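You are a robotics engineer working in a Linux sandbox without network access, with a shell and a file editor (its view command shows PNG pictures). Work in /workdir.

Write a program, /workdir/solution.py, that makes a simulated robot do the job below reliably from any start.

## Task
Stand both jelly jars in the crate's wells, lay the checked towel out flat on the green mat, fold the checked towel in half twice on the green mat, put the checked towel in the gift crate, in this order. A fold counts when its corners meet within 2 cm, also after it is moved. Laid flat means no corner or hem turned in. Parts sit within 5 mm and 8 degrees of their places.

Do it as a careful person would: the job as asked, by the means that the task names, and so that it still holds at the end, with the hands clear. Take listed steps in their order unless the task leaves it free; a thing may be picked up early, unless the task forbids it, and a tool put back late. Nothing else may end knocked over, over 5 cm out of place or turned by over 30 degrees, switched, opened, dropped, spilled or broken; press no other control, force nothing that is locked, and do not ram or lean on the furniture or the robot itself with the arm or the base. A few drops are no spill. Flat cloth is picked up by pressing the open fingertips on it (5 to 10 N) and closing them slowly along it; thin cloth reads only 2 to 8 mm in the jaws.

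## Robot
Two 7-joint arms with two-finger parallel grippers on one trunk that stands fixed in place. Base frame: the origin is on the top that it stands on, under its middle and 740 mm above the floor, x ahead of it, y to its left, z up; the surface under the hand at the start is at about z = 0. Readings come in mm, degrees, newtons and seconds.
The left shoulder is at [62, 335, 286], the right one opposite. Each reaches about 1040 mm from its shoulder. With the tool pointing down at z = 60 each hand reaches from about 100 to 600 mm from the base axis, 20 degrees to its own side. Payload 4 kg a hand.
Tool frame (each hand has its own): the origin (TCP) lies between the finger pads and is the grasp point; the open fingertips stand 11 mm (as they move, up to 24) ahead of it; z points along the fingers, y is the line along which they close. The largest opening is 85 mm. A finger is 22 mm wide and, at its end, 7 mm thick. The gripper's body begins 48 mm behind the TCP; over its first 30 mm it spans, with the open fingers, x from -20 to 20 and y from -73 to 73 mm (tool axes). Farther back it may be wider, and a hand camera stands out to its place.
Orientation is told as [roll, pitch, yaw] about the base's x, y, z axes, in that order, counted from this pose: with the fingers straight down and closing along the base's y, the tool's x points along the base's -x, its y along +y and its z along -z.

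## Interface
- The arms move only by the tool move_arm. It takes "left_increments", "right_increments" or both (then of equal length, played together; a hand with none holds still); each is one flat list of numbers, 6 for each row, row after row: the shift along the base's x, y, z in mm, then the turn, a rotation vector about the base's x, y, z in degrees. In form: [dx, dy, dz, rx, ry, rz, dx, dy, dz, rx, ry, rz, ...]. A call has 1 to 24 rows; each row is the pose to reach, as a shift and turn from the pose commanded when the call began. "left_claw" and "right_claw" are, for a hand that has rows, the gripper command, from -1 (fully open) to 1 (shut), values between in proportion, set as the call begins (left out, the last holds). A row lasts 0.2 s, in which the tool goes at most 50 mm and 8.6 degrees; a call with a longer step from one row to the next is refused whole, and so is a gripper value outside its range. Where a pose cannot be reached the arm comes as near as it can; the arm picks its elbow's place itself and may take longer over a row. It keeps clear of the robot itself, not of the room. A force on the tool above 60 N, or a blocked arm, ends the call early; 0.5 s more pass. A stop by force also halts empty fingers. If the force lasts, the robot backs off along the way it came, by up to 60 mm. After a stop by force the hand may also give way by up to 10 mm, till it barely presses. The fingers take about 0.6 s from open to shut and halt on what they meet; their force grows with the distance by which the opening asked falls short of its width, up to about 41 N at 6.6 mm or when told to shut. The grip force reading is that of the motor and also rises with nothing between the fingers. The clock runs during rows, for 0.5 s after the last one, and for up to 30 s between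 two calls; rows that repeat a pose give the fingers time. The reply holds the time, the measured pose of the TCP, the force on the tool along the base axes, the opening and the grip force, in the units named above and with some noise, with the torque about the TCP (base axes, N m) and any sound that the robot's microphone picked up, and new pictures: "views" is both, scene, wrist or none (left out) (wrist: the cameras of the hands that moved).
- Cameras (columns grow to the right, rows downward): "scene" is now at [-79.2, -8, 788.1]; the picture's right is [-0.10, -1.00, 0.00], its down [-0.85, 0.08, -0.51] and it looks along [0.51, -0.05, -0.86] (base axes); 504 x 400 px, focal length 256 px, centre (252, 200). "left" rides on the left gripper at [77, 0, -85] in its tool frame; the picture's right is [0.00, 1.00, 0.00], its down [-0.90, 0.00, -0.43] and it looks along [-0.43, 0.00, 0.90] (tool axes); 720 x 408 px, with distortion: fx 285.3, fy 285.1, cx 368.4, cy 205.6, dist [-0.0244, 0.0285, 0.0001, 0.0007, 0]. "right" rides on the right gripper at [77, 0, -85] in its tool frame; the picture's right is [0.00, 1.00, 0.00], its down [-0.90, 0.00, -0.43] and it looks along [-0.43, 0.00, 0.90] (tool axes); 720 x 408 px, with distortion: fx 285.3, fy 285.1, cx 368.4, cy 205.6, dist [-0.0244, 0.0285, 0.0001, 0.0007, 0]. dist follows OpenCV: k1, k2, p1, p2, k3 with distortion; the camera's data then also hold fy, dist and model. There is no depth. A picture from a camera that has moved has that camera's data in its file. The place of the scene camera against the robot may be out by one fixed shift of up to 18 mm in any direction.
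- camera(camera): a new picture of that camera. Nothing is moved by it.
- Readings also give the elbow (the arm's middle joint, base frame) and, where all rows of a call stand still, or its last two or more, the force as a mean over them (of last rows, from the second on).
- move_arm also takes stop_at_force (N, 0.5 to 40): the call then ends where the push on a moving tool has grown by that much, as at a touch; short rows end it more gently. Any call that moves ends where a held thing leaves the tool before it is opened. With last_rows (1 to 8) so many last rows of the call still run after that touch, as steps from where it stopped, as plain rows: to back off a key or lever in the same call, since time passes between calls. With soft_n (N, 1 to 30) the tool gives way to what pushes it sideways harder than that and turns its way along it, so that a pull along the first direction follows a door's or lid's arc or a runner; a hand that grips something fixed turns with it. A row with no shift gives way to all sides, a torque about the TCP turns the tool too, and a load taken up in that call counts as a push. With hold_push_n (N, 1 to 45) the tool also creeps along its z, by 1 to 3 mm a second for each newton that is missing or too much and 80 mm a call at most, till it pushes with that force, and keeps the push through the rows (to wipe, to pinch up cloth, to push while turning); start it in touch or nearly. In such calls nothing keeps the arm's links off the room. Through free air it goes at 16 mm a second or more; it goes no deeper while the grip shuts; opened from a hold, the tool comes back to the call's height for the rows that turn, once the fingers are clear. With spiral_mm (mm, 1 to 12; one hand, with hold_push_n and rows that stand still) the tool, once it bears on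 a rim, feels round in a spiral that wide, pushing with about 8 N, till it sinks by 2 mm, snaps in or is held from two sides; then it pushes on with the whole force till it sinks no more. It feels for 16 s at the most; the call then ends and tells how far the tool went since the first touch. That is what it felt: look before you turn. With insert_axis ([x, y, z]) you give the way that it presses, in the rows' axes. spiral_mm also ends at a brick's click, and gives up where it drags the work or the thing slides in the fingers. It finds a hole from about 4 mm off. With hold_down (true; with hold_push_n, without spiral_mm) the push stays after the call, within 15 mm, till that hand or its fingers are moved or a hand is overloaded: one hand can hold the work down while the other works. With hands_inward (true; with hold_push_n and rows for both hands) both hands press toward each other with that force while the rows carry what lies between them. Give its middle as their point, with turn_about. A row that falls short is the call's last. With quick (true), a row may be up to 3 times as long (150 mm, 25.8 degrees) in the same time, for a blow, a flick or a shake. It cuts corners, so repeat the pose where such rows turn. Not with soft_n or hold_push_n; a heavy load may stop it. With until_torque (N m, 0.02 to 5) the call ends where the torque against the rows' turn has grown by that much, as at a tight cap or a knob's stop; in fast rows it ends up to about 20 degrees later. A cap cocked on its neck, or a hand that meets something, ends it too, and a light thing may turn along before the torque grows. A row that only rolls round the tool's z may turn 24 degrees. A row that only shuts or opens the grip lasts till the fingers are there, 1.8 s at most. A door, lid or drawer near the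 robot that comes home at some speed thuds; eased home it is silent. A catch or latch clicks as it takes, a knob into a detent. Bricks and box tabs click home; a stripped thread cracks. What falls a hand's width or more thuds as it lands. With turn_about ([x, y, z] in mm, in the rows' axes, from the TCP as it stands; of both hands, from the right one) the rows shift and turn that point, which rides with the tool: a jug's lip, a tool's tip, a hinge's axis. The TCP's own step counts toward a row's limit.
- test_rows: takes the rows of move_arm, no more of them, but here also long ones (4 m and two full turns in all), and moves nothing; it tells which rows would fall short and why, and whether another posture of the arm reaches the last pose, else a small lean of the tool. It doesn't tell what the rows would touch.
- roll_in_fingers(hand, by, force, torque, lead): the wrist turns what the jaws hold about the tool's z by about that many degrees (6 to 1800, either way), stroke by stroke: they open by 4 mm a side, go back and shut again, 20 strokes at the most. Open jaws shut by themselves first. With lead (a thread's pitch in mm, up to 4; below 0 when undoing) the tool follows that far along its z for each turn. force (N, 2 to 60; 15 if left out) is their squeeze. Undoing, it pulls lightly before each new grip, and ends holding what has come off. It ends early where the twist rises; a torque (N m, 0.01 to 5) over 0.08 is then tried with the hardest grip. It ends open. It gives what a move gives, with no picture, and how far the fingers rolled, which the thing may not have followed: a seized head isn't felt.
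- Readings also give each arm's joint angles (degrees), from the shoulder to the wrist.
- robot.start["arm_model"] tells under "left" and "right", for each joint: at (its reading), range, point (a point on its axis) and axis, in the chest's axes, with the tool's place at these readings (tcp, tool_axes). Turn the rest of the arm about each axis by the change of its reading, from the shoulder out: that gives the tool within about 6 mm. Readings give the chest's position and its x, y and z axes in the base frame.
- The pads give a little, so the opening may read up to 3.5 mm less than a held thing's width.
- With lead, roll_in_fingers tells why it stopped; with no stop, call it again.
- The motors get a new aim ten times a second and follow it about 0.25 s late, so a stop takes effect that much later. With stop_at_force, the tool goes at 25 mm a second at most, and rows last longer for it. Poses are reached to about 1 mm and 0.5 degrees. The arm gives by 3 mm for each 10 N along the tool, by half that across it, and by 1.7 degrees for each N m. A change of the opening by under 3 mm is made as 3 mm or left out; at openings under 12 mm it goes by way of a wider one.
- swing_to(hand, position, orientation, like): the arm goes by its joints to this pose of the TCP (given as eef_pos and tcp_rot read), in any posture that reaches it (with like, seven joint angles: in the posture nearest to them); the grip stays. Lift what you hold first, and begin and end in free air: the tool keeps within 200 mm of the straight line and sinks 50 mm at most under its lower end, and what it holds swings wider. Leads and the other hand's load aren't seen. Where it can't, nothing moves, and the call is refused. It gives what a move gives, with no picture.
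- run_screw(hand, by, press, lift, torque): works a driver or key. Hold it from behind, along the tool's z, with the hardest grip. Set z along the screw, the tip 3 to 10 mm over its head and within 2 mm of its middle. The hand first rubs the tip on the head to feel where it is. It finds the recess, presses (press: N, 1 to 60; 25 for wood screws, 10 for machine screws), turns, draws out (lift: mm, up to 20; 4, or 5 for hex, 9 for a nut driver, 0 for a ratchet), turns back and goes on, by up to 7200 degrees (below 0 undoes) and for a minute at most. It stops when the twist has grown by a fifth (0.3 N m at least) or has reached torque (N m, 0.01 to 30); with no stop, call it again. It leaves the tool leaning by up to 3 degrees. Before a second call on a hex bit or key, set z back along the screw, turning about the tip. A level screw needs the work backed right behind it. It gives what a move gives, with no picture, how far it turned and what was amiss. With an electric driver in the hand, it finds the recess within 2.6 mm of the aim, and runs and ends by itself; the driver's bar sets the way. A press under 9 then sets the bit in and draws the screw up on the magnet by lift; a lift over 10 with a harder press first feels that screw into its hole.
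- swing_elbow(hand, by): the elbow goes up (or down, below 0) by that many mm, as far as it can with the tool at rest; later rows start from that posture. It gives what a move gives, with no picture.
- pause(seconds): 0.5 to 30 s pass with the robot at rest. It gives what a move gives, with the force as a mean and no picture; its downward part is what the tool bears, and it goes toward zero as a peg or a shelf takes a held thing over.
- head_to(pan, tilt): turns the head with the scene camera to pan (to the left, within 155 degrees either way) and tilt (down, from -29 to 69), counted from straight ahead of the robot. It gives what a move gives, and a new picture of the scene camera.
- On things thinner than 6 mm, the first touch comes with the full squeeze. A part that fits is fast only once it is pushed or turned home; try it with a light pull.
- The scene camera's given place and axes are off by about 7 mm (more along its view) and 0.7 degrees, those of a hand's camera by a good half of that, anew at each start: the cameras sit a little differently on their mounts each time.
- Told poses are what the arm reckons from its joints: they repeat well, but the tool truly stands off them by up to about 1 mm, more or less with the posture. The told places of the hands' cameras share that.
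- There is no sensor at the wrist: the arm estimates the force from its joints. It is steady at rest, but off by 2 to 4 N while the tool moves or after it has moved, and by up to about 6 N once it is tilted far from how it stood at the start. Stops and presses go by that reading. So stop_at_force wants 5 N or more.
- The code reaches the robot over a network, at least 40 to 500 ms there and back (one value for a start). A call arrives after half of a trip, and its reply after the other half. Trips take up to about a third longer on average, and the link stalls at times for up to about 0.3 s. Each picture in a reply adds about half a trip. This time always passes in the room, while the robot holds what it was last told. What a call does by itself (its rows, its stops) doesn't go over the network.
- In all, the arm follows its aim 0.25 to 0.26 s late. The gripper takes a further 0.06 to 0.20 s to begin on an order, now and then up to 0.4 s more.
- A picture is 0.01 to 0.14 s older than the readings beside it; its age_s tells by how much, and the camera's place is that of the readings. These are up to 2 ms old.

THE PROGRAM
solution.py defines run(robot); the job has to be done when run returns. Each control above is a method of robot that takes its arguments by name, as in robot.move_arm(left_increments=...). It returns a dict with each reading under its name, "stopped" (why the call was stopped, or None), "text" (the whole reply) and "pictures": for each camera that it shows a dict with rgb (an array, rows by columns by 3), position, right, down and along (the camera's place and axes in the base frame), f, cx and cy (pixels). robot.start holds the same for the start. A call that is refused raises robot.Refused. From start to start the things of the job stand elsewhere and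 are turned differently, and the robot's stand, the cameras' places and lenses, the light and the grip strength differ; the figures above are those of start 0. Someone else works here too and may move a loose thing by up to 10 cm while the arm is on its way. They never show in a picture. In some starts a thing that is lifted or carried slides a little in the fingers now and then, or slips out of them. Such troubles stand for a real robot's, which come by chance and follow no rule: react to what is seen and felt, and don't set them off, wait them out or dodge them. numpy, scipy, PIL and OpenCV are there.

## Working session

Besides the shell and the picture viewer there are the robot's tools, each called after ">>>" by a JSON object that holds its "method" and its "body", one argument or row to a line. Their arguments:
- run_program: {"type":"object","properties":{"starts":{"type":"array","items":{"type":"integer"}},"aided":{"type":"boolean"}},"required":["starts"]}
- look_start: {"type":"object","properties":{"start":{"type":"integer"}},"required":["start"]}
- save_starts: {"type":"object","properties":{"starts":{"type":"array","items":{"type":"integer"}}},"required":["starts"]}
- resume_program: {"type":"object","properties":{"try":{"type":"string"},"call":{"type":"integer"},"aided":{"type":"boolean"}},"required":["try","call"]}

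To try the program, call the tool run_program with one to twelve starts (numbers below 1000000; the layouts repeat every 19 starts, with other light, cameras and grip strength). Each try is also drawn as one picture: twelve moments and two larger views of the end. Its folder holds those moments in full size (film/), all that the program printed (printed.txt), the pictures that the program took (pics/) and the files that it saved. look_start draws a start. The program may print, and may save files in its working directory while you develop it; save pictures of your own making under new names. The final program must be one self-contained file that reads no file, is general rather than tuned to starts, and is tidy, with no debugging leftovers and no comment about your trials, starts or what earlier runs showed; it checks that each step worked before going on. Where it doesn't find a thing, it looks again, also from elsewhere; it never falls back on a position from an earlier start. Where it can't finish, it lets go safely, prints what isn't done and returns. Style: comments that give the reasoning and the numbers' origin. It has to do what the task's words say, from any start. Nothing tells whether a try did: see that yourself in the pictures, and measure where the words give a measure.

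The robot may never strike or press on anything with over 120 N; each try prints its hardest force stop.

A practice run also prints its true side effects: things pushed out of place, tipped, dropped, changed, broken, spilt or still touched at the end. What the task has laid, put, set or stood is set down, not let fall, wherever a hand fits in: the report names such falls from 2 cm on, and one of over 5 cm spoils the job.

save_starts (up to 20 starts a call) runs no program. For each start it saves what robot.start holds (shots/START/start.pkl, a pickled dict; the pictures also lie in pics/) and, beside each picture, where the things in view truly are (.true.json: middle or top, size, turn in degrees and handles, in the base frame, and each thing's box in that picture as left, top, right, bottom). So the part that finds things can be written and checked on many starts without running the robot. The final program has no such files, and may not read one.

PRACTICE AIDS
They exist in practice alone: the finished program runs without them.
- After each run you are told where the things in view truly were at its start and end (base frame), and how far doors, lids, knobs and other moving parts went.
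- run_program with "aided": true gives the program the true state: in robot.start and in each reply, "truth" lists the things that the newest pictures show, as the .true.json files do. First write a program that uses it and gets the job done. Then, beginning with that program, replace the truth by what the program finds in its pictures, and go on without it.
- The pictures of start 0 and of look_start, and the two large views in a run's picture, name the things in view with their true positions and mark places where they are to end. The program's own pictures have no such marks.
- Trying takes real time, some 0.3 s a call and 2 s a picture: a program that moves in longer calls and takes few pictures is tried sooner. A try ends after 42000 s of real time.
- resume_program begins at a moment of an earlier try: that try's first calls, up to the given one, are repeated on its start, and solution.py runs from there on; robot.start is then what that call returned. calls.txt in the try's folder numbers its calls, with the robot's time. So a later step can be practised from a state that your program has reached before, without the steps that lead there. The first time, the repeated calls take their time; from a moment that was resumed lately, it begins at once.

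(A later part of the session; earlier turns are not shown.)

```bash
cd /workdir; cat src/60_cloth.py
```

```text
# ---------------------------------------------------------------- handling the towel

class Grip:
    """A pinch: the fingers come down `opening` apart round `centre`, in line with
    `inward`. The outer finger does the travelling, so that the rest of the towel
    stays as it lies, and the pinch ends where the inner finger came down."""

    def __init__(self, centre, inward, opening, slide=None):
        self.centre, self.inward, self.opening = centre, unit(inward), opening
        self.slide = opening / 2 if slide is None else slide
        self.point = centre + self.inward * self.slide

    def yaws(self, hand, turn=0):
        """The yaws that close along this grip and leave the wrist room to turn."""
        yaws = wrapped(bearing(self.inward) + np.array([-90, 90]), 130 * SIDE[hand])
        return [yaw for yaw in yaws
                if all(-12 <= angle * SIDE[hand] <= 260 for angle in (yaw, yaw + turn))]


def corner_grip(corner, along, across, kind):
    a, c, angle, opening, slide = kind
    along, across = unit(along), unit(across)
    x, y = heading(angle)
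    return Grip(corner + a * along + c * across, x * along + y * across, opening, slide)


def tip_grip(tip, other):
    if tip.quality < 0.3:
        return Grip(tip.point + 30 * tip.inward, tip.inward, 40)
    along, across = sorted(tip.hems, key=lambda hem: -hem @ (other.point - tip.point))
    return corner_grip(tip.point + max(tip.gap - 5, 0) * tip.inward, along, across, V["grip"])


def touching(pose, by=0.0):
    """The pose with the fingers' lower edge `by` mm over the mat."""
    return shifted(pose, z=MAT.height + by + 11 * np.sin(np.radians(np.hypot(*pose[4:]))))


def near_hem(mat):
    """Where the near hem is to lie along the mat: far enough out for the right hand
    to work beside its own arm's foot, near enough for the far hem to be on the mat."""
    return max(-125.0, 122 - mat[0])


class Lay:
    """The plan for lifting the towel by two tips and laying it out on the mat."""

    def __init__(self, bench, towel, tips):
        self.mat = bench.mat
        left, right = tips["left"], tips["right"]
        self.grips = {"left": tip_grip(left, right), "right": tip_grip(right, left)}
        chord = self.grips["right"].point - self.grips["left"].point
        self.span = np.linalg.norm(chord)
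        self.turn = wrapped(self.mat[2] - 90 - bearing(chord))
        length = dist(left.point, right.point)
        corners = min(p.quality * (p.hem_towards(q) is not None) for p, q in ((left, right), (right, left)))
        self.widest = TOWEL_LONG + 40
        self.drop = 400.0
        for side, drop in ((TOWEL_LONG, TOWEL_SHORT), (TOWEL_SHORT, TOWEL_LONG)):
            if corners > 0.3 and abs(length - side) < 35:
                self.widest, self.drop = self.span + side - length + 20, drop
        if length > TOWEL_SHORT + 35:
            self.drop = TOWEL_SHORT
        # Laid with the body trailing on the side where it lay, the held corners end
        # the same way up as they were pinched, and unfold when the fingers open.
        middle = (left.point + right.point) / 2
        behind = (towel.plan.xy[towel.mask].mean(0) - middle) @ left_of(chord) < 0
        self.way = 1 if behind and max(left.quality, right.quality) > 0.3 else -1
        self.inset = np.mean([abs((self.grips[h].point - tips[h].point) @ left_of(unit(chord)))
                              for h in HANDS])

    def options(self):
        """Pairs of pinch poses, the least awkward first."""
        options = []
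        for yaws in itertools.product(*(self.grips[hand].yaws(hand, self.turn) for hand in HANDS)):
            poses = {hand: level_pose(hand, self.grips[hand].centre, 0, yaw)
                     for hand, yaw in zip(HANDS, yaws)}
            self.yaws = {hand: yaw + self.turn for hand, yaw in zip(HANDS, yaws)}
            ends = self.ends(max(self.span, self.widest - 80))
            every = [*poses.values(), *ends.values()]
            if all(pose is not None for pose in every):
                cost = sum(np.hypot(*pose[4:]) + 0.1 * abs(abs(pose[3]) - 120) for pose in every)
                options.append((cost + 0.5 * abs(self.turn), self, poses))
        return options

    def held(self, x, z, span):
        """The hands' poses with the towel held across the mat, x from its middle."""
        middle = min(FOLD_MIDDLE + 30 * (span < 300), 215 - span / 2)
        return {hand: hand_pose(placed(self.mat, (x, middle + SIDE[hand] * span / 2)), z, self.yaws[hand])
                for hand in HANDS}

    def stations(self):
        """Where along the mat the hands set out and where they end."""
        if self.way < 0:
            return 260.0, near_hem(self.mat) + self.inset
        return max(-150.0, 135 - self.mat[0]), near_hem(self.mat) + self.drop - self.inset

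    def lifting(self, poses):
        """Up, then over to the start, turning as one rigid pair."""
        goal = self.held(self.stations()[0], self.drop + 15, self.span)
        start, end = (np.mean([pair[hand][:2] for hand in HANDS], 0) for pair in (poses, goal))
        paths = {}
        for hand, pose in poses.items():
            paths[hand] = [shifted(pose, z=60)]
            for part in (0.25, 0.5, 0.75, 1):
                pivot = np.r_[start + part * (end - start), part * self.turn]
                paths[hand].append(hand_pose(
                    placed(pivot, pose[:2] - start), 60 + np.sin(part * np.pi / 2) * (goal[hand][2] - 60),
                    pose[3] + part * self.turn, pose[4:] * (1 - part)))
        return paths

    def ends(self, span):
        return {hand: level_pose(hand, pose[:2], 0, pose[3])
                for hand, pose in self.held(self.stations()[1], 0, span).items()}

    def laying(self, span):
        """A shallow first leg sweeps the bottom hem back as it lands, then 45 degrees
        down lay the cloth without slack."""
        start, end = self.stations()
        paths = {}
        for hand, last in self.ends(span).items():
            if last is None:
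                raise Setback("the end of the lay is out of reach")
            legs = ((start, self.drop + 15), (start + 0.28 * (end - start), self.drop - 65),
                    (end - self.way * 25, 32))
            paths[hand] = [self.held(x, z, span)[hand] for x, z in legs]
            paths[hand][-1][4:] = last[4:]
            paths[hand] += [shifted(touching(last, 20), self.way * 6 * heading(self.mat[2])),
                            touching(last, 5)]
        return paths


class Cloth:
    """Spreads, folds and stows the towel."""

    def __init__(self, bench):
        self.bench, self.arms = bench, bench.arms

    def holds(self, hands):
        return all(self.arms.width(hand) > 0.6 for hand in hands)

    def pinch(self, grips, poses):
        """Press the open fingertips on the cloth, close them, and lift a little."""
        arms = self.arms
        arms.move(arms.over({hand: shifted(pose, z=70) for hand, pose in poses.items()}),
                  {hand: grip.opening for hand, grip in grips.items()}, views=DEV_VIEWS)
        missing = list(grips)
        for deeper in (0, 10):
            arms.move({hand: [shifted(touching(poses[hand], 5), deeper * grips[hand].inward)]
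                       for hand in missing}, {hand: grips[hand].opening for hand in missing}, step=35)
            arms.move({hand: [arms.pose(hand)] * 4 + [shifted(arms.pose(hand), grips[hand].slide * grips[hand].inward)]
                       for hand in missing}, step=10, hold_push_n=PRESS, views=DEV_VIEWS)
            arms.move(dict.fromkeys(missing, []), dict.fromkeys(missing, 0), rest=3, hold_push_n=PRESS, views=DEV_VIEWS)
            arms.move({hand: [shifted(arms.pose(hand), z=28)] for hand in missing}, step=15)
            missing = [hand for hand in grips if not self.holds([hand])]
            if not missing:
                return
        raise Setback("the fingers shut on nothing")

    def smooth_out(self, grips, turn):
        """Undo a pinch the way it was made: press down and open along the cloth."""
        arms = self.arms
        arms.move(dict.fromkeys(grips, []), rest=3, hold_push_n=PRESS - 2, views=DEV_VIEWS)
        arms.move({hand: [shifted(arms.pose(hand), placed(np.array([0, 0, turn]), -grip.slide * grip.inward))]
                   for hand, grip in grips.items()},
                  {hand: grip.opening + 6 for hand, grip in grips.items()}, step=10, rest=2,
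                  hold_push_n=PRESS - 2, views=DEV_VIEWS)
        arms.move({hand: [shifted(arms.pose(hand), z=60)] for hand in grips}, step=30, views=DEV_VIEWS)

    def choose_lay(self, towel):
        for score, a, b in ranked_pairs(towel)[:10]:
            options = [option for pair in ((a, b), (b, a))
                       for option in Lay(self.bench, towel, dict(zip(HANDS, pair))).options()]
            for cost, lay, poses in sorted(options, key=lambda option: option[0])[:3]:
                if not all(map(self.bench.clear_of_crate, poses.values())):
                    continue
                lay.yaws = {hand: pose[3] + lay.turn for hand, pose in poses.items()}
                pinched = {hand: shifted(pose, lay.grips[hand].point - pose[:2]) for hand, pose in poses.items()}
                legs = (self.arms.over(poses), lay.lifting(pinched), lay.laying(max(lay.span, lay.widest - 80)))
                ok = self.arms.can_follow({hand: sum((leg[hand] for leg in legs), []) for hand in HANDS})
                note("option", round(score), a.point, a.quality, b.point, b.quality, "turn", round(lay.turn), "way", lay.way,
                     "drop", lay.drop, poses, ok)
                if ok:
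                    return lay, poses
        return None, None

    def lay_out(self, towel):
        """Lift the towel by the best two tips, pull it taut and lay it out. Returns
        points round the place where it should now lie."""
        arms = self.arms
        lay, poses = self.choose_lay(towel)
        if lay is None:
            return self.drag_to_mat(towel)
        self.pinch(lay.grips, poses)
        now = {hand: arms.pose(hand) for hand in HANDS}
        lay.span = dist(now["left"][:2], now["right"][:2])
        arms.move(lay.lifting(now))
        span = lay.span
        if self.holds(HANDS):
            apart = unit(arms.pose("left")[:2] - arms.pose("right")[:2]) * max(lay.widest - span, 4) / 2
            arms.move({hand: [shifted(arms.pose(hand), SIDE[hand] * apart)] for hand in HANDS},
                      step=5, stop_at_force=TAUT, views=DEV_SCENE)
            span = dist(arms.pose("left")[:2], arms.pose("right")[:2]) - 5
        note("span", lay.span, span, lay.widest)
        if span > TOWEL_SHORT + 20:
            lay.drop = min(lay.drop, TOWEL_SHORT)
        arms.move(lay.laying(span), step=35)
        self.smooth_out(lay.grips, lay.turn)
        near = near_hem(lay.mat)
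        return placed(lay.mat, [(x, y) for x in (near - 35, near + lay.drop + 20) for y in (-250, 260)])

    def drag_to_mat(self, towel):
        """Where two hands cannot get at the towel, one draws it over the mat."""
        arms, bench = self.arms, self.bench
        goal = placed(bench.mat, (-60, 0))
        for tip in sorted(towel.tips(), key=lambda tip: dist(tip.point, goal) - 300 * tip.quality):
            grip = Grip(tip.point + 30 * tip.inward, tip.inward, 40)
            for hand in HANDS[::-1]:
                for yaw in grip.yaws(hand):
                    pose = level_pose(hand, grip.centre, 0, yaw)
                    if pose is None or not bench.clear_of_crate(pose):
                        continue
                    way = [shifted(pose, z=200), hand_pose(placed(bench.mat, (220, 0)), 380, yaw),
                           hand_pose(goal, 25, yaw)]
                    other, = set(HANDS) - {hand}
                    arms.move(arms.over({other: bench.parked(other)}))
                    if arms.can_follow({hand: arms.over({hand: pose})[hand] + way}):
                        self.pinch({hand: grip}, {hand: pose})
                        arms.move({hand: way})
                        arms.move({hand: []}, {hand: 50}, rest=2)
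                        return placed(bench.mat, [(x, y) for x in (-110, 340) for y in (-150, 150)])
        raise Setback("no part of the towel is in reach")

    def misfit(self, towel, size):
        """How far the outline is from a rectangle of this size that lies along the
        mat's sides: the worst error of a side, and the most that a corner lacks."""
        corners = towel.quad()
        sides = dist(corners, np.roll(corners, -1, 0))
        lacking = [dist(towel.line, corner).min() for corner in corners]
        note("quad", corners.round().tolist(), "sides", sides, "lacking", np.array(lacking),
             "area", round(towel.area / size[0] / size[1], 3))
        return np.abs(sides - np.tile(size, 2)).max(), max(lacking)

    def lies_flat(self, towel):
        sides, corner = self.misfit(towel, (TOWEL_SHORT, TOWEL_LONG))
        on_mat = (np.abs(local_to(self.bench.mat, towel.quad())) < MAT.size / 2 - 3).all()
        return sides < 12 and corner < 7.5 and on_mat and towel.area > 0.955 * TOWEL_LONG * TOWEL_SHORT

    def spread(self, expected):
        for _ in range(V["lays"]):
            towel = self.bench.look_at_towel(expected)
            note("towel", towel)
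            if self.lies_flat(towel):
                return towel
            try:
                expected = self.lay_out(towel)
            except Setback as setback:
                print("Trying the towel again:", setback)
                self.let_go()
                expected = towel.line
        raise Setback("the towel does not lie flat")

    def let_go(self):
        """Lower whatever cloth is held, open, and rise."""
        arms = self.arms
        holding = [hand for hand in HANDS if 0.6 < arms.width(hand) < 15]
        if holding:
            arms.move({hand: [shifted(arms.pose(hand), z=min(arms.pose(hand)[2], 55))] for hand in holding})
            arms.move(dict.fromkeys(holding, []), dict.fromkeys(holding, 45), rest=2)
        arms.move({hand: [shifted(arms.pose(hand), z=max(arms.pose(hand)[2], TRAVEL))] for hand in HANDS})

    def turn_over(self, grips, goals, radius, spins):
        """Pinch an edge and carry it over to the goals on an arc lower than the
        cloth is long, so that the half below is not pulled along."""
        arms, bench = self.arms, self.bench
        options = []
        for yaws in itertools.product(*(grip.yaws(hand, spins[hand]) for hand, grip in grips.items())):
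            poses = {hand: level_pose(hand, grips[hand].centre, 0, yaw) for hand, yaw in zip(grips, yaws)}
            ends = {hand: level_pose(hand, goals[hand], 0, yaw + spins[hand]) for hand, yaw in zip(grips, yaws)}
            every = [*poses.values(), *ends.values()]
            if all(pose is not None and bench.clear_of_crate(pose) for pose in every):
                cost = sum(np.hypot(*pose[4:]) + 0.1 * abs(abs(pose[3]) - 120) for pose in every)
                options.append((cost, len(options), poses, ends))

        def arc(hand):
            start = shifted(poses[hand], grips[hand].point - poses[hand][:2])
            legs = ((0.05, 30), (0.42, 0.85 * radius), (0.58, 0.85 * radius), (0.97, 35))
            return [shifted(start + part * (ends[hand] - start), z=z) for part, z in legs] + [
                touching(ends[hand], V["release z"])]

        for _, _, poses, ends in sorted(options):
            if arms.can_follow({hand: arms.over(poses)[hand] + arc(hand) for hand in grips}):
                break
        else:
            raise Setback("the fold is out of reach")
        self.pinch(grips, poses)
        arms.move({hand: arc(hand) for hand in grips}, step=30, views=DEV_VIEWS)
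        held = self.holds(grips)
        arms.move(dict.fromkeys(grips, []), {hand: V["release w"] for hand in grips}, rest=1, views=DEV_VIEWS)
        onward = unit(np.mean([goals[hand] - grips[hand].point for hand in grips], 0))
        away = {}
        for hand, grip in grips.items():
            axis = placed(np.array([0, 0, spins[hand]]), grip.inward)
            away[hand] = axis * np.sign(axis @ onward) if spins[hand] else onward
        arms.move({hand: [shifted(arms.pose(hand), 50 * away[hand]), shifted(arms.pose(hand), 60 * away[hand], z=60)]
                   for hand in grips}, step=15, views=DEV_VIEWS)
        if not held:
            raise Setback("the towel slipped from the fingers")

    def fold_lengthwise(self, towel):
        near_right, far_right, far_left, near_left = towel.quad()
        grips, goals = {}, {}
        for hand, corner, twin, opposite, facing in (
                ("left", near_left, near_right, far_left, far_right),
                ("right", near_right, near_left, far_right, far_left)):
            along, across = unit(twin - corner), unit(opposite - corner)
            grips[hand] = corner_grip(corner, along, across, V["fold grip"])
            a, c = (grips[hand].point - corner) @ np.array([along, across]).T
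            goals[hand] = opposite + a * unit(facing - opposite) - (c - V["over"]) * across
        self.turn_over(grips, goals, TOWEL_SHORT / 2 - c, {hand: SIDE[hand] * V["spin"] for hand in HANDS})
        towel = self.bench.look_at_towel(self.around([(near_right + far_right) / 2, far_right, far_left,
                                                      (near_left + far_left) / 2]), 5.0)
        note("towel", towel)
        sides, corner = self.misfit(towel, (TOWEL_SHORT / 2, TOWEL_LONG))
        if sides > V["fold slack"] or corner > V["fold slack"]:
            raise Setback("the first fold is askew")
        return towel

    def around(self, corners):
        return corners + 45 * unit(corners - np.mean(corners, 0))

    def fold_across(self, towel):
        near_right, far_right, far_left, near_left = towel.quad()
        along, across = unit(near_right - far_right), unit(far_left - far_right)
        grip = corner_grip(far_right, along, across, V["second grip"])
        a, c = (grip.point - far_right) @ np.array([along, across]).T
        goal = far_left + a * unit(near_left - far_left) - (c - V["second over"]) * across
        self.arms.move(self.arms.over({"left": self.bench.parked("left")}))
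        self.turn_over({"right": grip}, {"right": goal}, TOWEL_LONG / 2 - c, {"right": 0})
        towel = self.bench.look_at_towel(self.around([(near_right + near_left) / 2, (far_right + far_left) / 2,
                                                      far_left, near_left]), 8.0)
        note("towel", towel)
        sides, corner = self.misfit(towel, (TOWEL_SHORT / 2, TOWEL_LONG / 2))
        if sides > V["fold slack"] or corner > V["fold slack"]:
            raise Setback("the second fold is askew")
        return towel

    def stow(self, towel):
        """Take all four layers at their open end and draw them into the crate's bay."""
        arms, bench = self.arms, self.bench
        near_right, far_right, far_left, near_left = towel.quad()
        along, across = unit(near_left - far_left), unit(far_right - far_left)
        grip = corner_grip(far_left, along, across, V["stow grip"])
        a, c = (grip.point - far_left) @ np.array([along, across]).T
        length = TOWEL_LONG / 2 - c
        views = bench.look({"left": camera_pose(bench.crate[:2] + (30, 20), 380, 90, 20),
                            "right": bench.parked("right")})
        bench.find(CRATE, [views["left"]], "left")
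        turn = wrapped(bench.crate[2] - bearing(across))
        end_x = BAY_MIDDLE[0] - TOWEL_LONG / 4 + c
        y = BAY_MIDDLE[1] + a - TOWEL_SHORT / 4
        for hand, yaw in [(hand, yaw) for hand in HANDS for yaw in grip.yaws(hand, turn)]:
            pose = level_pose(hand, grip.centre, 0, yaw)
            end = level_pose(hand, placed(bench.crate, (end_x, y)), 0, yaw + turn)
            if pose is None or end is None:
                continue
            high = length + JAR_HEIGHT + 5
            way = [shifted(pose, 20 * across, z=60), shifted(pose, 90 * across, z=high),
                   hand_pose(placed(bench.crate, (end_x + 130, y)), high, yaw + turn),
                   hand_pose(placed(bench.crate, (end_x + length + 5, y)), length + 30, yaw + turn),
                   hand_pose(placed(bench.crate, (end_x + length - 35, y)), length - 25, yaw + turn),
                   shifted(end, 18 * heading(bench.crate[2]), z=45), touching(end, 12)]
            if hand == "right":
                arms.move(arms.over({"left": shifted(bench.parked("left"), (0, 330))}))
            if arms.can_follow({hand: arms.over({hand: pose})[hand] + way}):
                break
        else:
            raise Setback("the crate is out of reach")
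        self.pinch({hand: grip}, {hand: pose})
        arms.move({hand: way[:4]}, step=35, views=DEV_SCENE)
        arms.move({hand: way[4:]}, step=25, rest=0)
        held = self.holds([hand])
        self.smooth_out({hand: grip}, turn)
        arms.move(arms.over({"right": bench.parked("right")}))
        view = bench.look({"left": camera_pose(bench.crate[:2] + (0, 40), 380, 90, 20)})["left"]
        towel = Towel(view, bench.crate[:2], 10.0)
        note("towel", towel)
        if towel.area:
            self.misfit(towel, (TOWEL_LONG / 2, TOWEL_SHORT / 2))
        if not held:
            raise Setback("the towel slipped from the fingers")
```

```bash
cd /workdir; cat dev/hook.py dev/s6.py dev/build.sh dev/mock2.py dev/lg.py dev/tm.py dev/draw.py dev/vl.py dev/mont.py
```

```text
# ================================================================ development only
import builtins, json, time, traceback
np.set_printoptions(precision=1, suppress=True, linewidth=250)
_LOG = open("log.txt", "w")
_S = {"n": 0, "truth": {}, "sum": [], "t": 0, "k": 0}
def _log(*a): builtins.print(*a, file=_LOG, flush=True)
def print(*a):
    _log("PRINT", *a); _S["sum"].append(" ".join(map(str, a))[:110])
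def _truth_line():
    t = _S["truth"].get("checked towel")
    if not t: return ""
    c = np.array(t["own_corners"], float); d = dist(c[:, None], c)
    return f"open {t['lies_open']} top {t['top_z']} own {c.astype(int).tolist()} d03 {d[0,3]:.0f} d12 {d[1,2]:.0f} d01 {d[0,1]:.0f} d23 {d[2,3]:.0f} dmax {d.max():.0f}"
def note(*a):
    if a[0] == "towel":
        t = a[1]; tr = _S["truth"].get("checked towel", {}); _S["k"] += 1
        im = draw(t, tr.get("own_corners", []))
        cv2.putText(im, f"{_S['n']} a{t.area/436/297:.2f} {tr.get('lies_open','')}", (100, 130), 0, .6, (0, 255, 255), 2)
        cv2.imwrite(f"t{_S['k']:02d}_{_S['n']:03d}.png", im)
        _log("TOWEL", _S["n"], f"area {t.area/436/297:.2f}", _truth_line())
        c = np.array(tr.get("own_corners", np.zeros((4, 3))), float); d = dist(c[:, None], c)
        _S["sum"].append(f"{t.area/436/297:.2f}" + (f"[{d[0,3]:.0f},{d[1,2]:.0f},{d[0,1]:.0f},{d[2,3]:.0f}]" if d[0, 3] + d[1, 2] < 150 and tr and _S["k"] > 1 else ""))
    else: _log("NOTE", *a)
class _Proxy:
    def __init__(s, robot):
        s.r, s.start, s.Refused = robot, robot.start, robot.Refused; s.arms = Arms(s); s.keep(robot.start)
    def keep(s, st):
        for t in st.get("truth") or []: _S["truth"][t["name"]] = t
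    def __getattr__(s, name):
        def call(**k):
            import sys
            f = sys._getframe(1); names = []
            while f and len(names) < 4:
                names.append(f.f_code.co_name); f = f.f_back
            tag = ".".join([n for n in names if n not in ("move", "can_follow", "call", "run", "_run")][:2][::-1])
            st = getattr(s.r, name)(**k); _S["n"] += 1
            if name == "test_rows":
                _log(_S["n"], "test", st["text"][:260]); return st
            s.keep(st); s.arms.reading = st; _S["t"] = st["time"]
            opts = {a: (round(b, 2) if isinstance(b, float) else b) for a, b in k.items() if "increments" not in a and a != "views"}
            _log(_S["n"], tag, "t", st["time"], opts or "", "STOP " + st["stopped"][:60] if st["stopped"] else "",
                 *[f"{h[0]}:{s.arms.pose(h)} F{st[h+'_contact_force']} w{st[h+'_grip_width']}" for h in HANDS if h + "_increments" in k])
            for c, p in (st.get("pictures") or {}).items():
                cv2.imwrite(f"p{_S['n']:03d}_{tag.split('.')[-1]}_{c}.png", np.asarray(p["rgb"])[..., ::-1])
                json.dump({"cam": {a: np.array(b).tolist() for a, b in p.items() if a != "rgb"}, "truth": st.get("truth")},
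                          open(f"p{_S['n']:03d}_{tag.split('.')[-1]}_{c}.json", "w"))
            if st.get("pictures") and st.get("truth") and "turn_over" in tag + "smooth" or "smooth_out" in tag and st.get("truth"): _log("      ", _truth_line())
            return st
        return call
STARTS={(569,264):0,(537,324):1,(558,366):2,(414,348):3,(558,291):4,(276,435):5,(602,305):6,(473,343):7,(602,107):8,(477,364):9,(503,331):10,(503,233):11,(502,411):12,(398,402):13,(352,363):14,(379,381):15,(236,285):16,(469,362):16,(262,369):17,(502,362):18}
def which(robot):
    for t in robot.start.get('truth') or []:
        if 'jar' in t['name'] and tuple(int(v) for v in t['centre'][:2]) in STARTS: return STARTS[tuple(int(v) for v in t['centre'][:2])]
_run = run
def run(robot):
    t0 = time.time()
    try:
        setup(which(robot))
        _run(_Proxy(robot))
    except Exception:
        _log(traceback.format_exc()); _S["sum"].append(traceback.format_exc()[-400:])
    builtins.print(" | ".join(_S["sum"]), f"| sim {_S['t']:.0f}s wall {time.time()-t0:.0f}s")
def setup(k):
    global DEV_VIEWS, DEV_SCENE
    DEV_VIEWS, DEV_SCENE = "wrist", "scene"
    order = [0, 1, 3, 9, 14, 5, 10, 15, 4, 7, 11, 6]
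    i = order.index(k) if k in order else 0
    G = [(21, 21, 45, 32, None), (17, 17, 45, 24, None), (13, 22, 90, 32, None), (13, 16, 90, 22, None), (22, 13, 0, 32, None), (12, 12, 45, 36, None)]
    V["grip"] = V["fold grip"] = G[i % 6]
    if i in (6, 7): V["spin"] = 90
    if i >= 6: V["second grip"] = V["stow grip"] = (60, 34, 90, 56, None)
    _log("start", k, V); _S["sum"].append(f"k{k} v{i%6}")
#!/bin/bash
# build.sh [setup file]: with a setup file, a development build
cd /workdir
if [ -n "$1" ]; then cat src/*.py dev/draw.py dev/hook.py $1 > solution.py; else cat src/*.py > solution.py; fi
python3 -m py_compile solution.py && wc -l solution.py
import sys; sys.path.insert(0,'/workdir/dev'); from mock import *
import cv2
def rot(a): a=np.radians(a); return np.array([[np.cos(a),-np.sin(a)],[np.sin(a),np.cos(a)]])
class Mock2(Mock):
    def __init__(s,k,script):
        super().__init__(k); T=s.start['truth']
        s.M=np.array([t for t in T if 'mat' in t['name']][0]['top'][:2]); s.C=s.M+[18,405]
        s.J=[np.array([*t['centre'][:2],82.]) for t in T if 'jar' in t['name']]; s.held=None
        s.heap=np.array([t for t in T if 'towel' in t['name']][0]['corners'])[:,:2]; s.script=script; s.stage=0; s.cloth=False
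        s.hook=Mock2.after
    def towel(s,P):
        if s.stage==0:
            m=np.array([cv2.pointPolygonTest(s.heap.astype(np.float32),(0,0),False)]); img=np.zeros((400,400),np.uint8)
            cv2.fillPoly(img,[((s.heap+[0,800])/3).astype(np.int32)],1); i=np.clip(((P+[0,800])/3).astype(int),0,399)
            return img[i[...,1],i[...,0]]>0,P@rot(33)
        c,a,size=s.script[min(s.stage,len(s.script))-1]; L=(P-s.M-c)@rot(a)+np.array(size)/2
        return ((L>0)&(L<size)).all(-1),np.minimum(L,size-L)
    def render(s,st,h):
        p=dict(s.start['pictures'][h])
        if h=='scene': return p
        R=Rot.from_euler('xyz',st[h+'_tcp_rot'],degrees=True).as_matrix()@R0
        p['position']=np.array(st[h+'_eef_pos'])+R@[77,0,-85]
        for k,v in(('right',[0,1,0]),('down',[-.9026,0,-.4305]),('along',[-.4305,0,.9026])): p[k]=R@v
        p['dist']=[0]*5; u,v=np.meshgrid(np.arange(720),np.arange(408))
        ray=((u-p['cx'])/p['f'])[...,None]*p['right']+((v-p['cy'])/p['fy'])[...,None]*p['down']+p['along']
        at=lambda z:p['position'][:2]+ray[...,:2]*((z-p['position'][2])/np.minimum(ray[...,2:],-.01))
        im=np.zeros((408,720,3))+130
        im[(np.abs(at(2)-s.M)<[195,270]).all(-1)]=(100,135,85)
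        im[(np.abs(at(40)-s.C)<[173.5,104]).all(-1)]=(220,160,95)
        m,L=s.towel(at(3)); d=((L-22.7)%36<18).sum(-1)
        im[m]=np.array([(245,230,200),(245,190,140),(240,140,50)])[d[m]]
        for j in s.J:
            r=np.linalg.norm(at(j[2])-j[:2],axis=-1); im[r<25.5]=(200,150,50); im[r<21]=(245,240,230)
        p['rgb']=cv2.GaussianBlur(im,(0,0),.7).astype(np.uint8); return p
    def after(s,st,k):
        for h in('left','right'):
            if h+'_increments' not in k: continue
            P=np.array(st[h+'_eef_pos'])
            if k.get(h+'_claw')==1:
                near=[j for j in s.J if np.linalg.norm(j[:2]-P[:2])<10]
                if near: s.held=near[0]; st[h+'_grip_width']=55.7
                else: s.cloth=True
            elif h+'_claw' in k:
                if s.held is not None: s.held[2]=87; s.held=None
                if s.cloth: s.cloth=False; s.stage+=1
            if h=='left' and s.held is not None: s.held[:]=P+[0,0,18]
        if k.get('views') in('wrist','both'): st['pictures']={h:s.render(st,h) for h in('left','right') if h+'_increments' in k}
    def camera(s,camera):
        st=dict(s.st); st['pictures']={camera:s.render(st,camera)}; return st
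    def test_rows(s,**k):
        for h in('left','right'):
            if h+'_increments' not in k: continue
            rows=np.array(k[h+'_increments']).reshape(-1,6); assert len(rows)<=24
        return {'text':'every row is in reach'}
if __name__=='__main__':
    for k in map(int,sys.argv[1:]):
        m=load(); F=(297,436)
        r=Mock2(k,[((110,20),85,F),((30,0),16,F),((60,10),-3,F),((24,10),2,F),((98,10),1,(148,436)),((98,118),1,(148,218)),((-16,405),90,(148,218))])
        r.script[2]=((60,10),-3,F); del r.script[2]
        m.run(r); print(os.getcwd())
import sys,re
# lg.py pattern maxlines run...
for run in sys.argv[3:]:
    print('==',run); n=0
    for l in open(f'/workdir/runs/{run}/log.txt').read().split('\n'):
        if re.search(sys.argv[1],l):
            l=re.sub(r'\s+',' ',l); l=l.replace('[ ','[').replace(' ]',']').replace(', ',',').replace('array','').replace("'",'').replace('-0. ','0 ').replace('. ',' ').replace('_claw','')
            print(l[:250]); n+=1
            if n>=int(sys.argv[2]): break
import sys,glob,cv2,numpy as np
# tm.py out scale run... : one row of towel looks per run
rows=[]; sc=float(sys.argv[2])
for r in sys.argv[3:]:
    ims=[cv2.resize(cv2.imread(f)[90:550,70:600],None,fx=sc,fy=sc,interpolation=cv2.INTER_AREA) for f in sorted(glob.glob(f'/workdir/runs/{r}/t[0-9]*.png'))]
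    if ims: cv2.putText(ims[0],r[4:],(2,ims[0].shape[0]-6),0,.5,(0,255,255),1)
    n=int(2000/(530*sc))
    rows+=[ims[i:i+n] for i in range(0,len(ims),n)]
W=max(map(len,rows)); z=rows[0][0]*0
cv2.imwrite(sys.argv[1],np.vstack([np.hstack(r+[z]*(W-len(r))) for r in rows]))

def draw(t,truth=(),marks=()):
    im=t.plan.rgb[...,::-1].astype(np.uint8).transpose(1,0,2)[::-1,::-1].copy(); H,W=im.shape[:2]
    def px(xy):
        i=np.round((np.array(xy[:2])-t.plan.low)/t.plan.step).astype(int); return (int(W-1-i[1]),int(H-1-i[0]))
    if t.area:
        for q,w,n in zip(t.line,t.hem,left_of(t.tangent)):
            cv2.line(im,px(q),px(q-n*(1+10*abs(w))),(0,0,0) if abs(w)<.55 else (0,255,0) if w>0 else (255,0,255),1)
        for p in t.tips():
            cv2.circle(im,px(p.point),3,(0,0,255),-1)
            for h in p.hems: cv2.line(im,px(p.point),px(p.point+40*h),(255,0,0),2)
            if p.quality: cv2.putText(im,f'{p.quality:.1f}',px(p.point+25*p.inward),0,.5,(0,0,0),2)
        for (s,a,b),c in zip(ranked_pairs(t),((255,255,0),(160,120,0))):
            cv2.line(im,px(a.point),px(b.point),c,1); cv2.putText(im,f'{s:.0f}',px((a.point+b.point)/2),0,.45,c,2)
    for i,q in enumerate(truth): cv2.circle(im,px(q),6,(255,255,255),1); cv2.putText(im,str(i),px(np.array(q[:2])+[6,-6]),0,.45,(255,0,0),1)
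    for q in marks: cv2.drawMarker(im,px(q),(0,0,0),cv2.MARKER_CROSS,9,2)
    return im
import json, cv2, numpy as np, glob
def load(png):
    j=json.load(open(png[:-4]+'.json')); cam=j.get('cam',j); p=dict(cam); p['rgb']=cv2.imread(png)[...,::-1].copy()
    return p,{t['name']+('_top' if t['name']=='gift crate' and 'top' in t else ''):t for t in (j.get('truth') or [])}
def project(p,X):
    R=np.array([p['right'],p['down'],p['along']]); c=(X-np.array(p['position']))@R.T
    x,y=c[...,0]/c[...,2],c[...,1]/c[...,2]; k=p.get('dist') or [0]*5; r=x*x+y*y; g=1+k[0]*r+k[1]*r*r+k[4]*r**3
    u=x*g+2*k[2]*x*y+k[3]*(r+2*x*x); v=y*g+k[2]*(r+2*y*y)+2*k[3]*x*y
    return np.stack([p['f']*u+p['cx'],p.get('fy',p['f'])*v+p['cy']],-1)
def rect(p,x0,x1,y0,y1,z,res=1.):
    xs=np.arange(x1,x0,-res); ys=np.arange(y1,y0,-res); X=np.stack(np.broadcast_arrays(xs[:,None],ys[None],z),-1).astype(float)
    uv=project(p,X).astype(np.float32); return cv2.remap(p['rgb'],uv[...,0],uv[...,1],cv2.INTER_CUBIC)
import sys, cv2, numpy as np
# usage: mont.py out cols scale files...
out,cols,sc=sys.argv[1],int(sys.argv[2]),float(sys.argv[3])
ims=[]
for f in sys.argv[4:]:
    im=cv2.imread(f); im=cv2.resize(im,None,fx=sc,fy=sc,interpolation=cv2.INTER_AREA if sc<1 else cv2.INTER_CUBIC)
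    cv2.putText(im,f.split('/')[-1][:-4],(4,14),0,0.5,(0,255,255),1); ims.append(im)
H=max(i.shape[0] for i in ims); W=max(i.shape[1] for i in ims)
ims=[cv2.copyMakeBorder(i,0,H-i.shape[0],0,W-i.shape[1],0) for i in ims]
while len(ims)%cols: ims.append(np.zeros_like(ims[0]))
cv2.imwrite(out,np.vstack([np.hstack(ims[j:j+cols]) for j in range(0,len(ims),cols)]))
```

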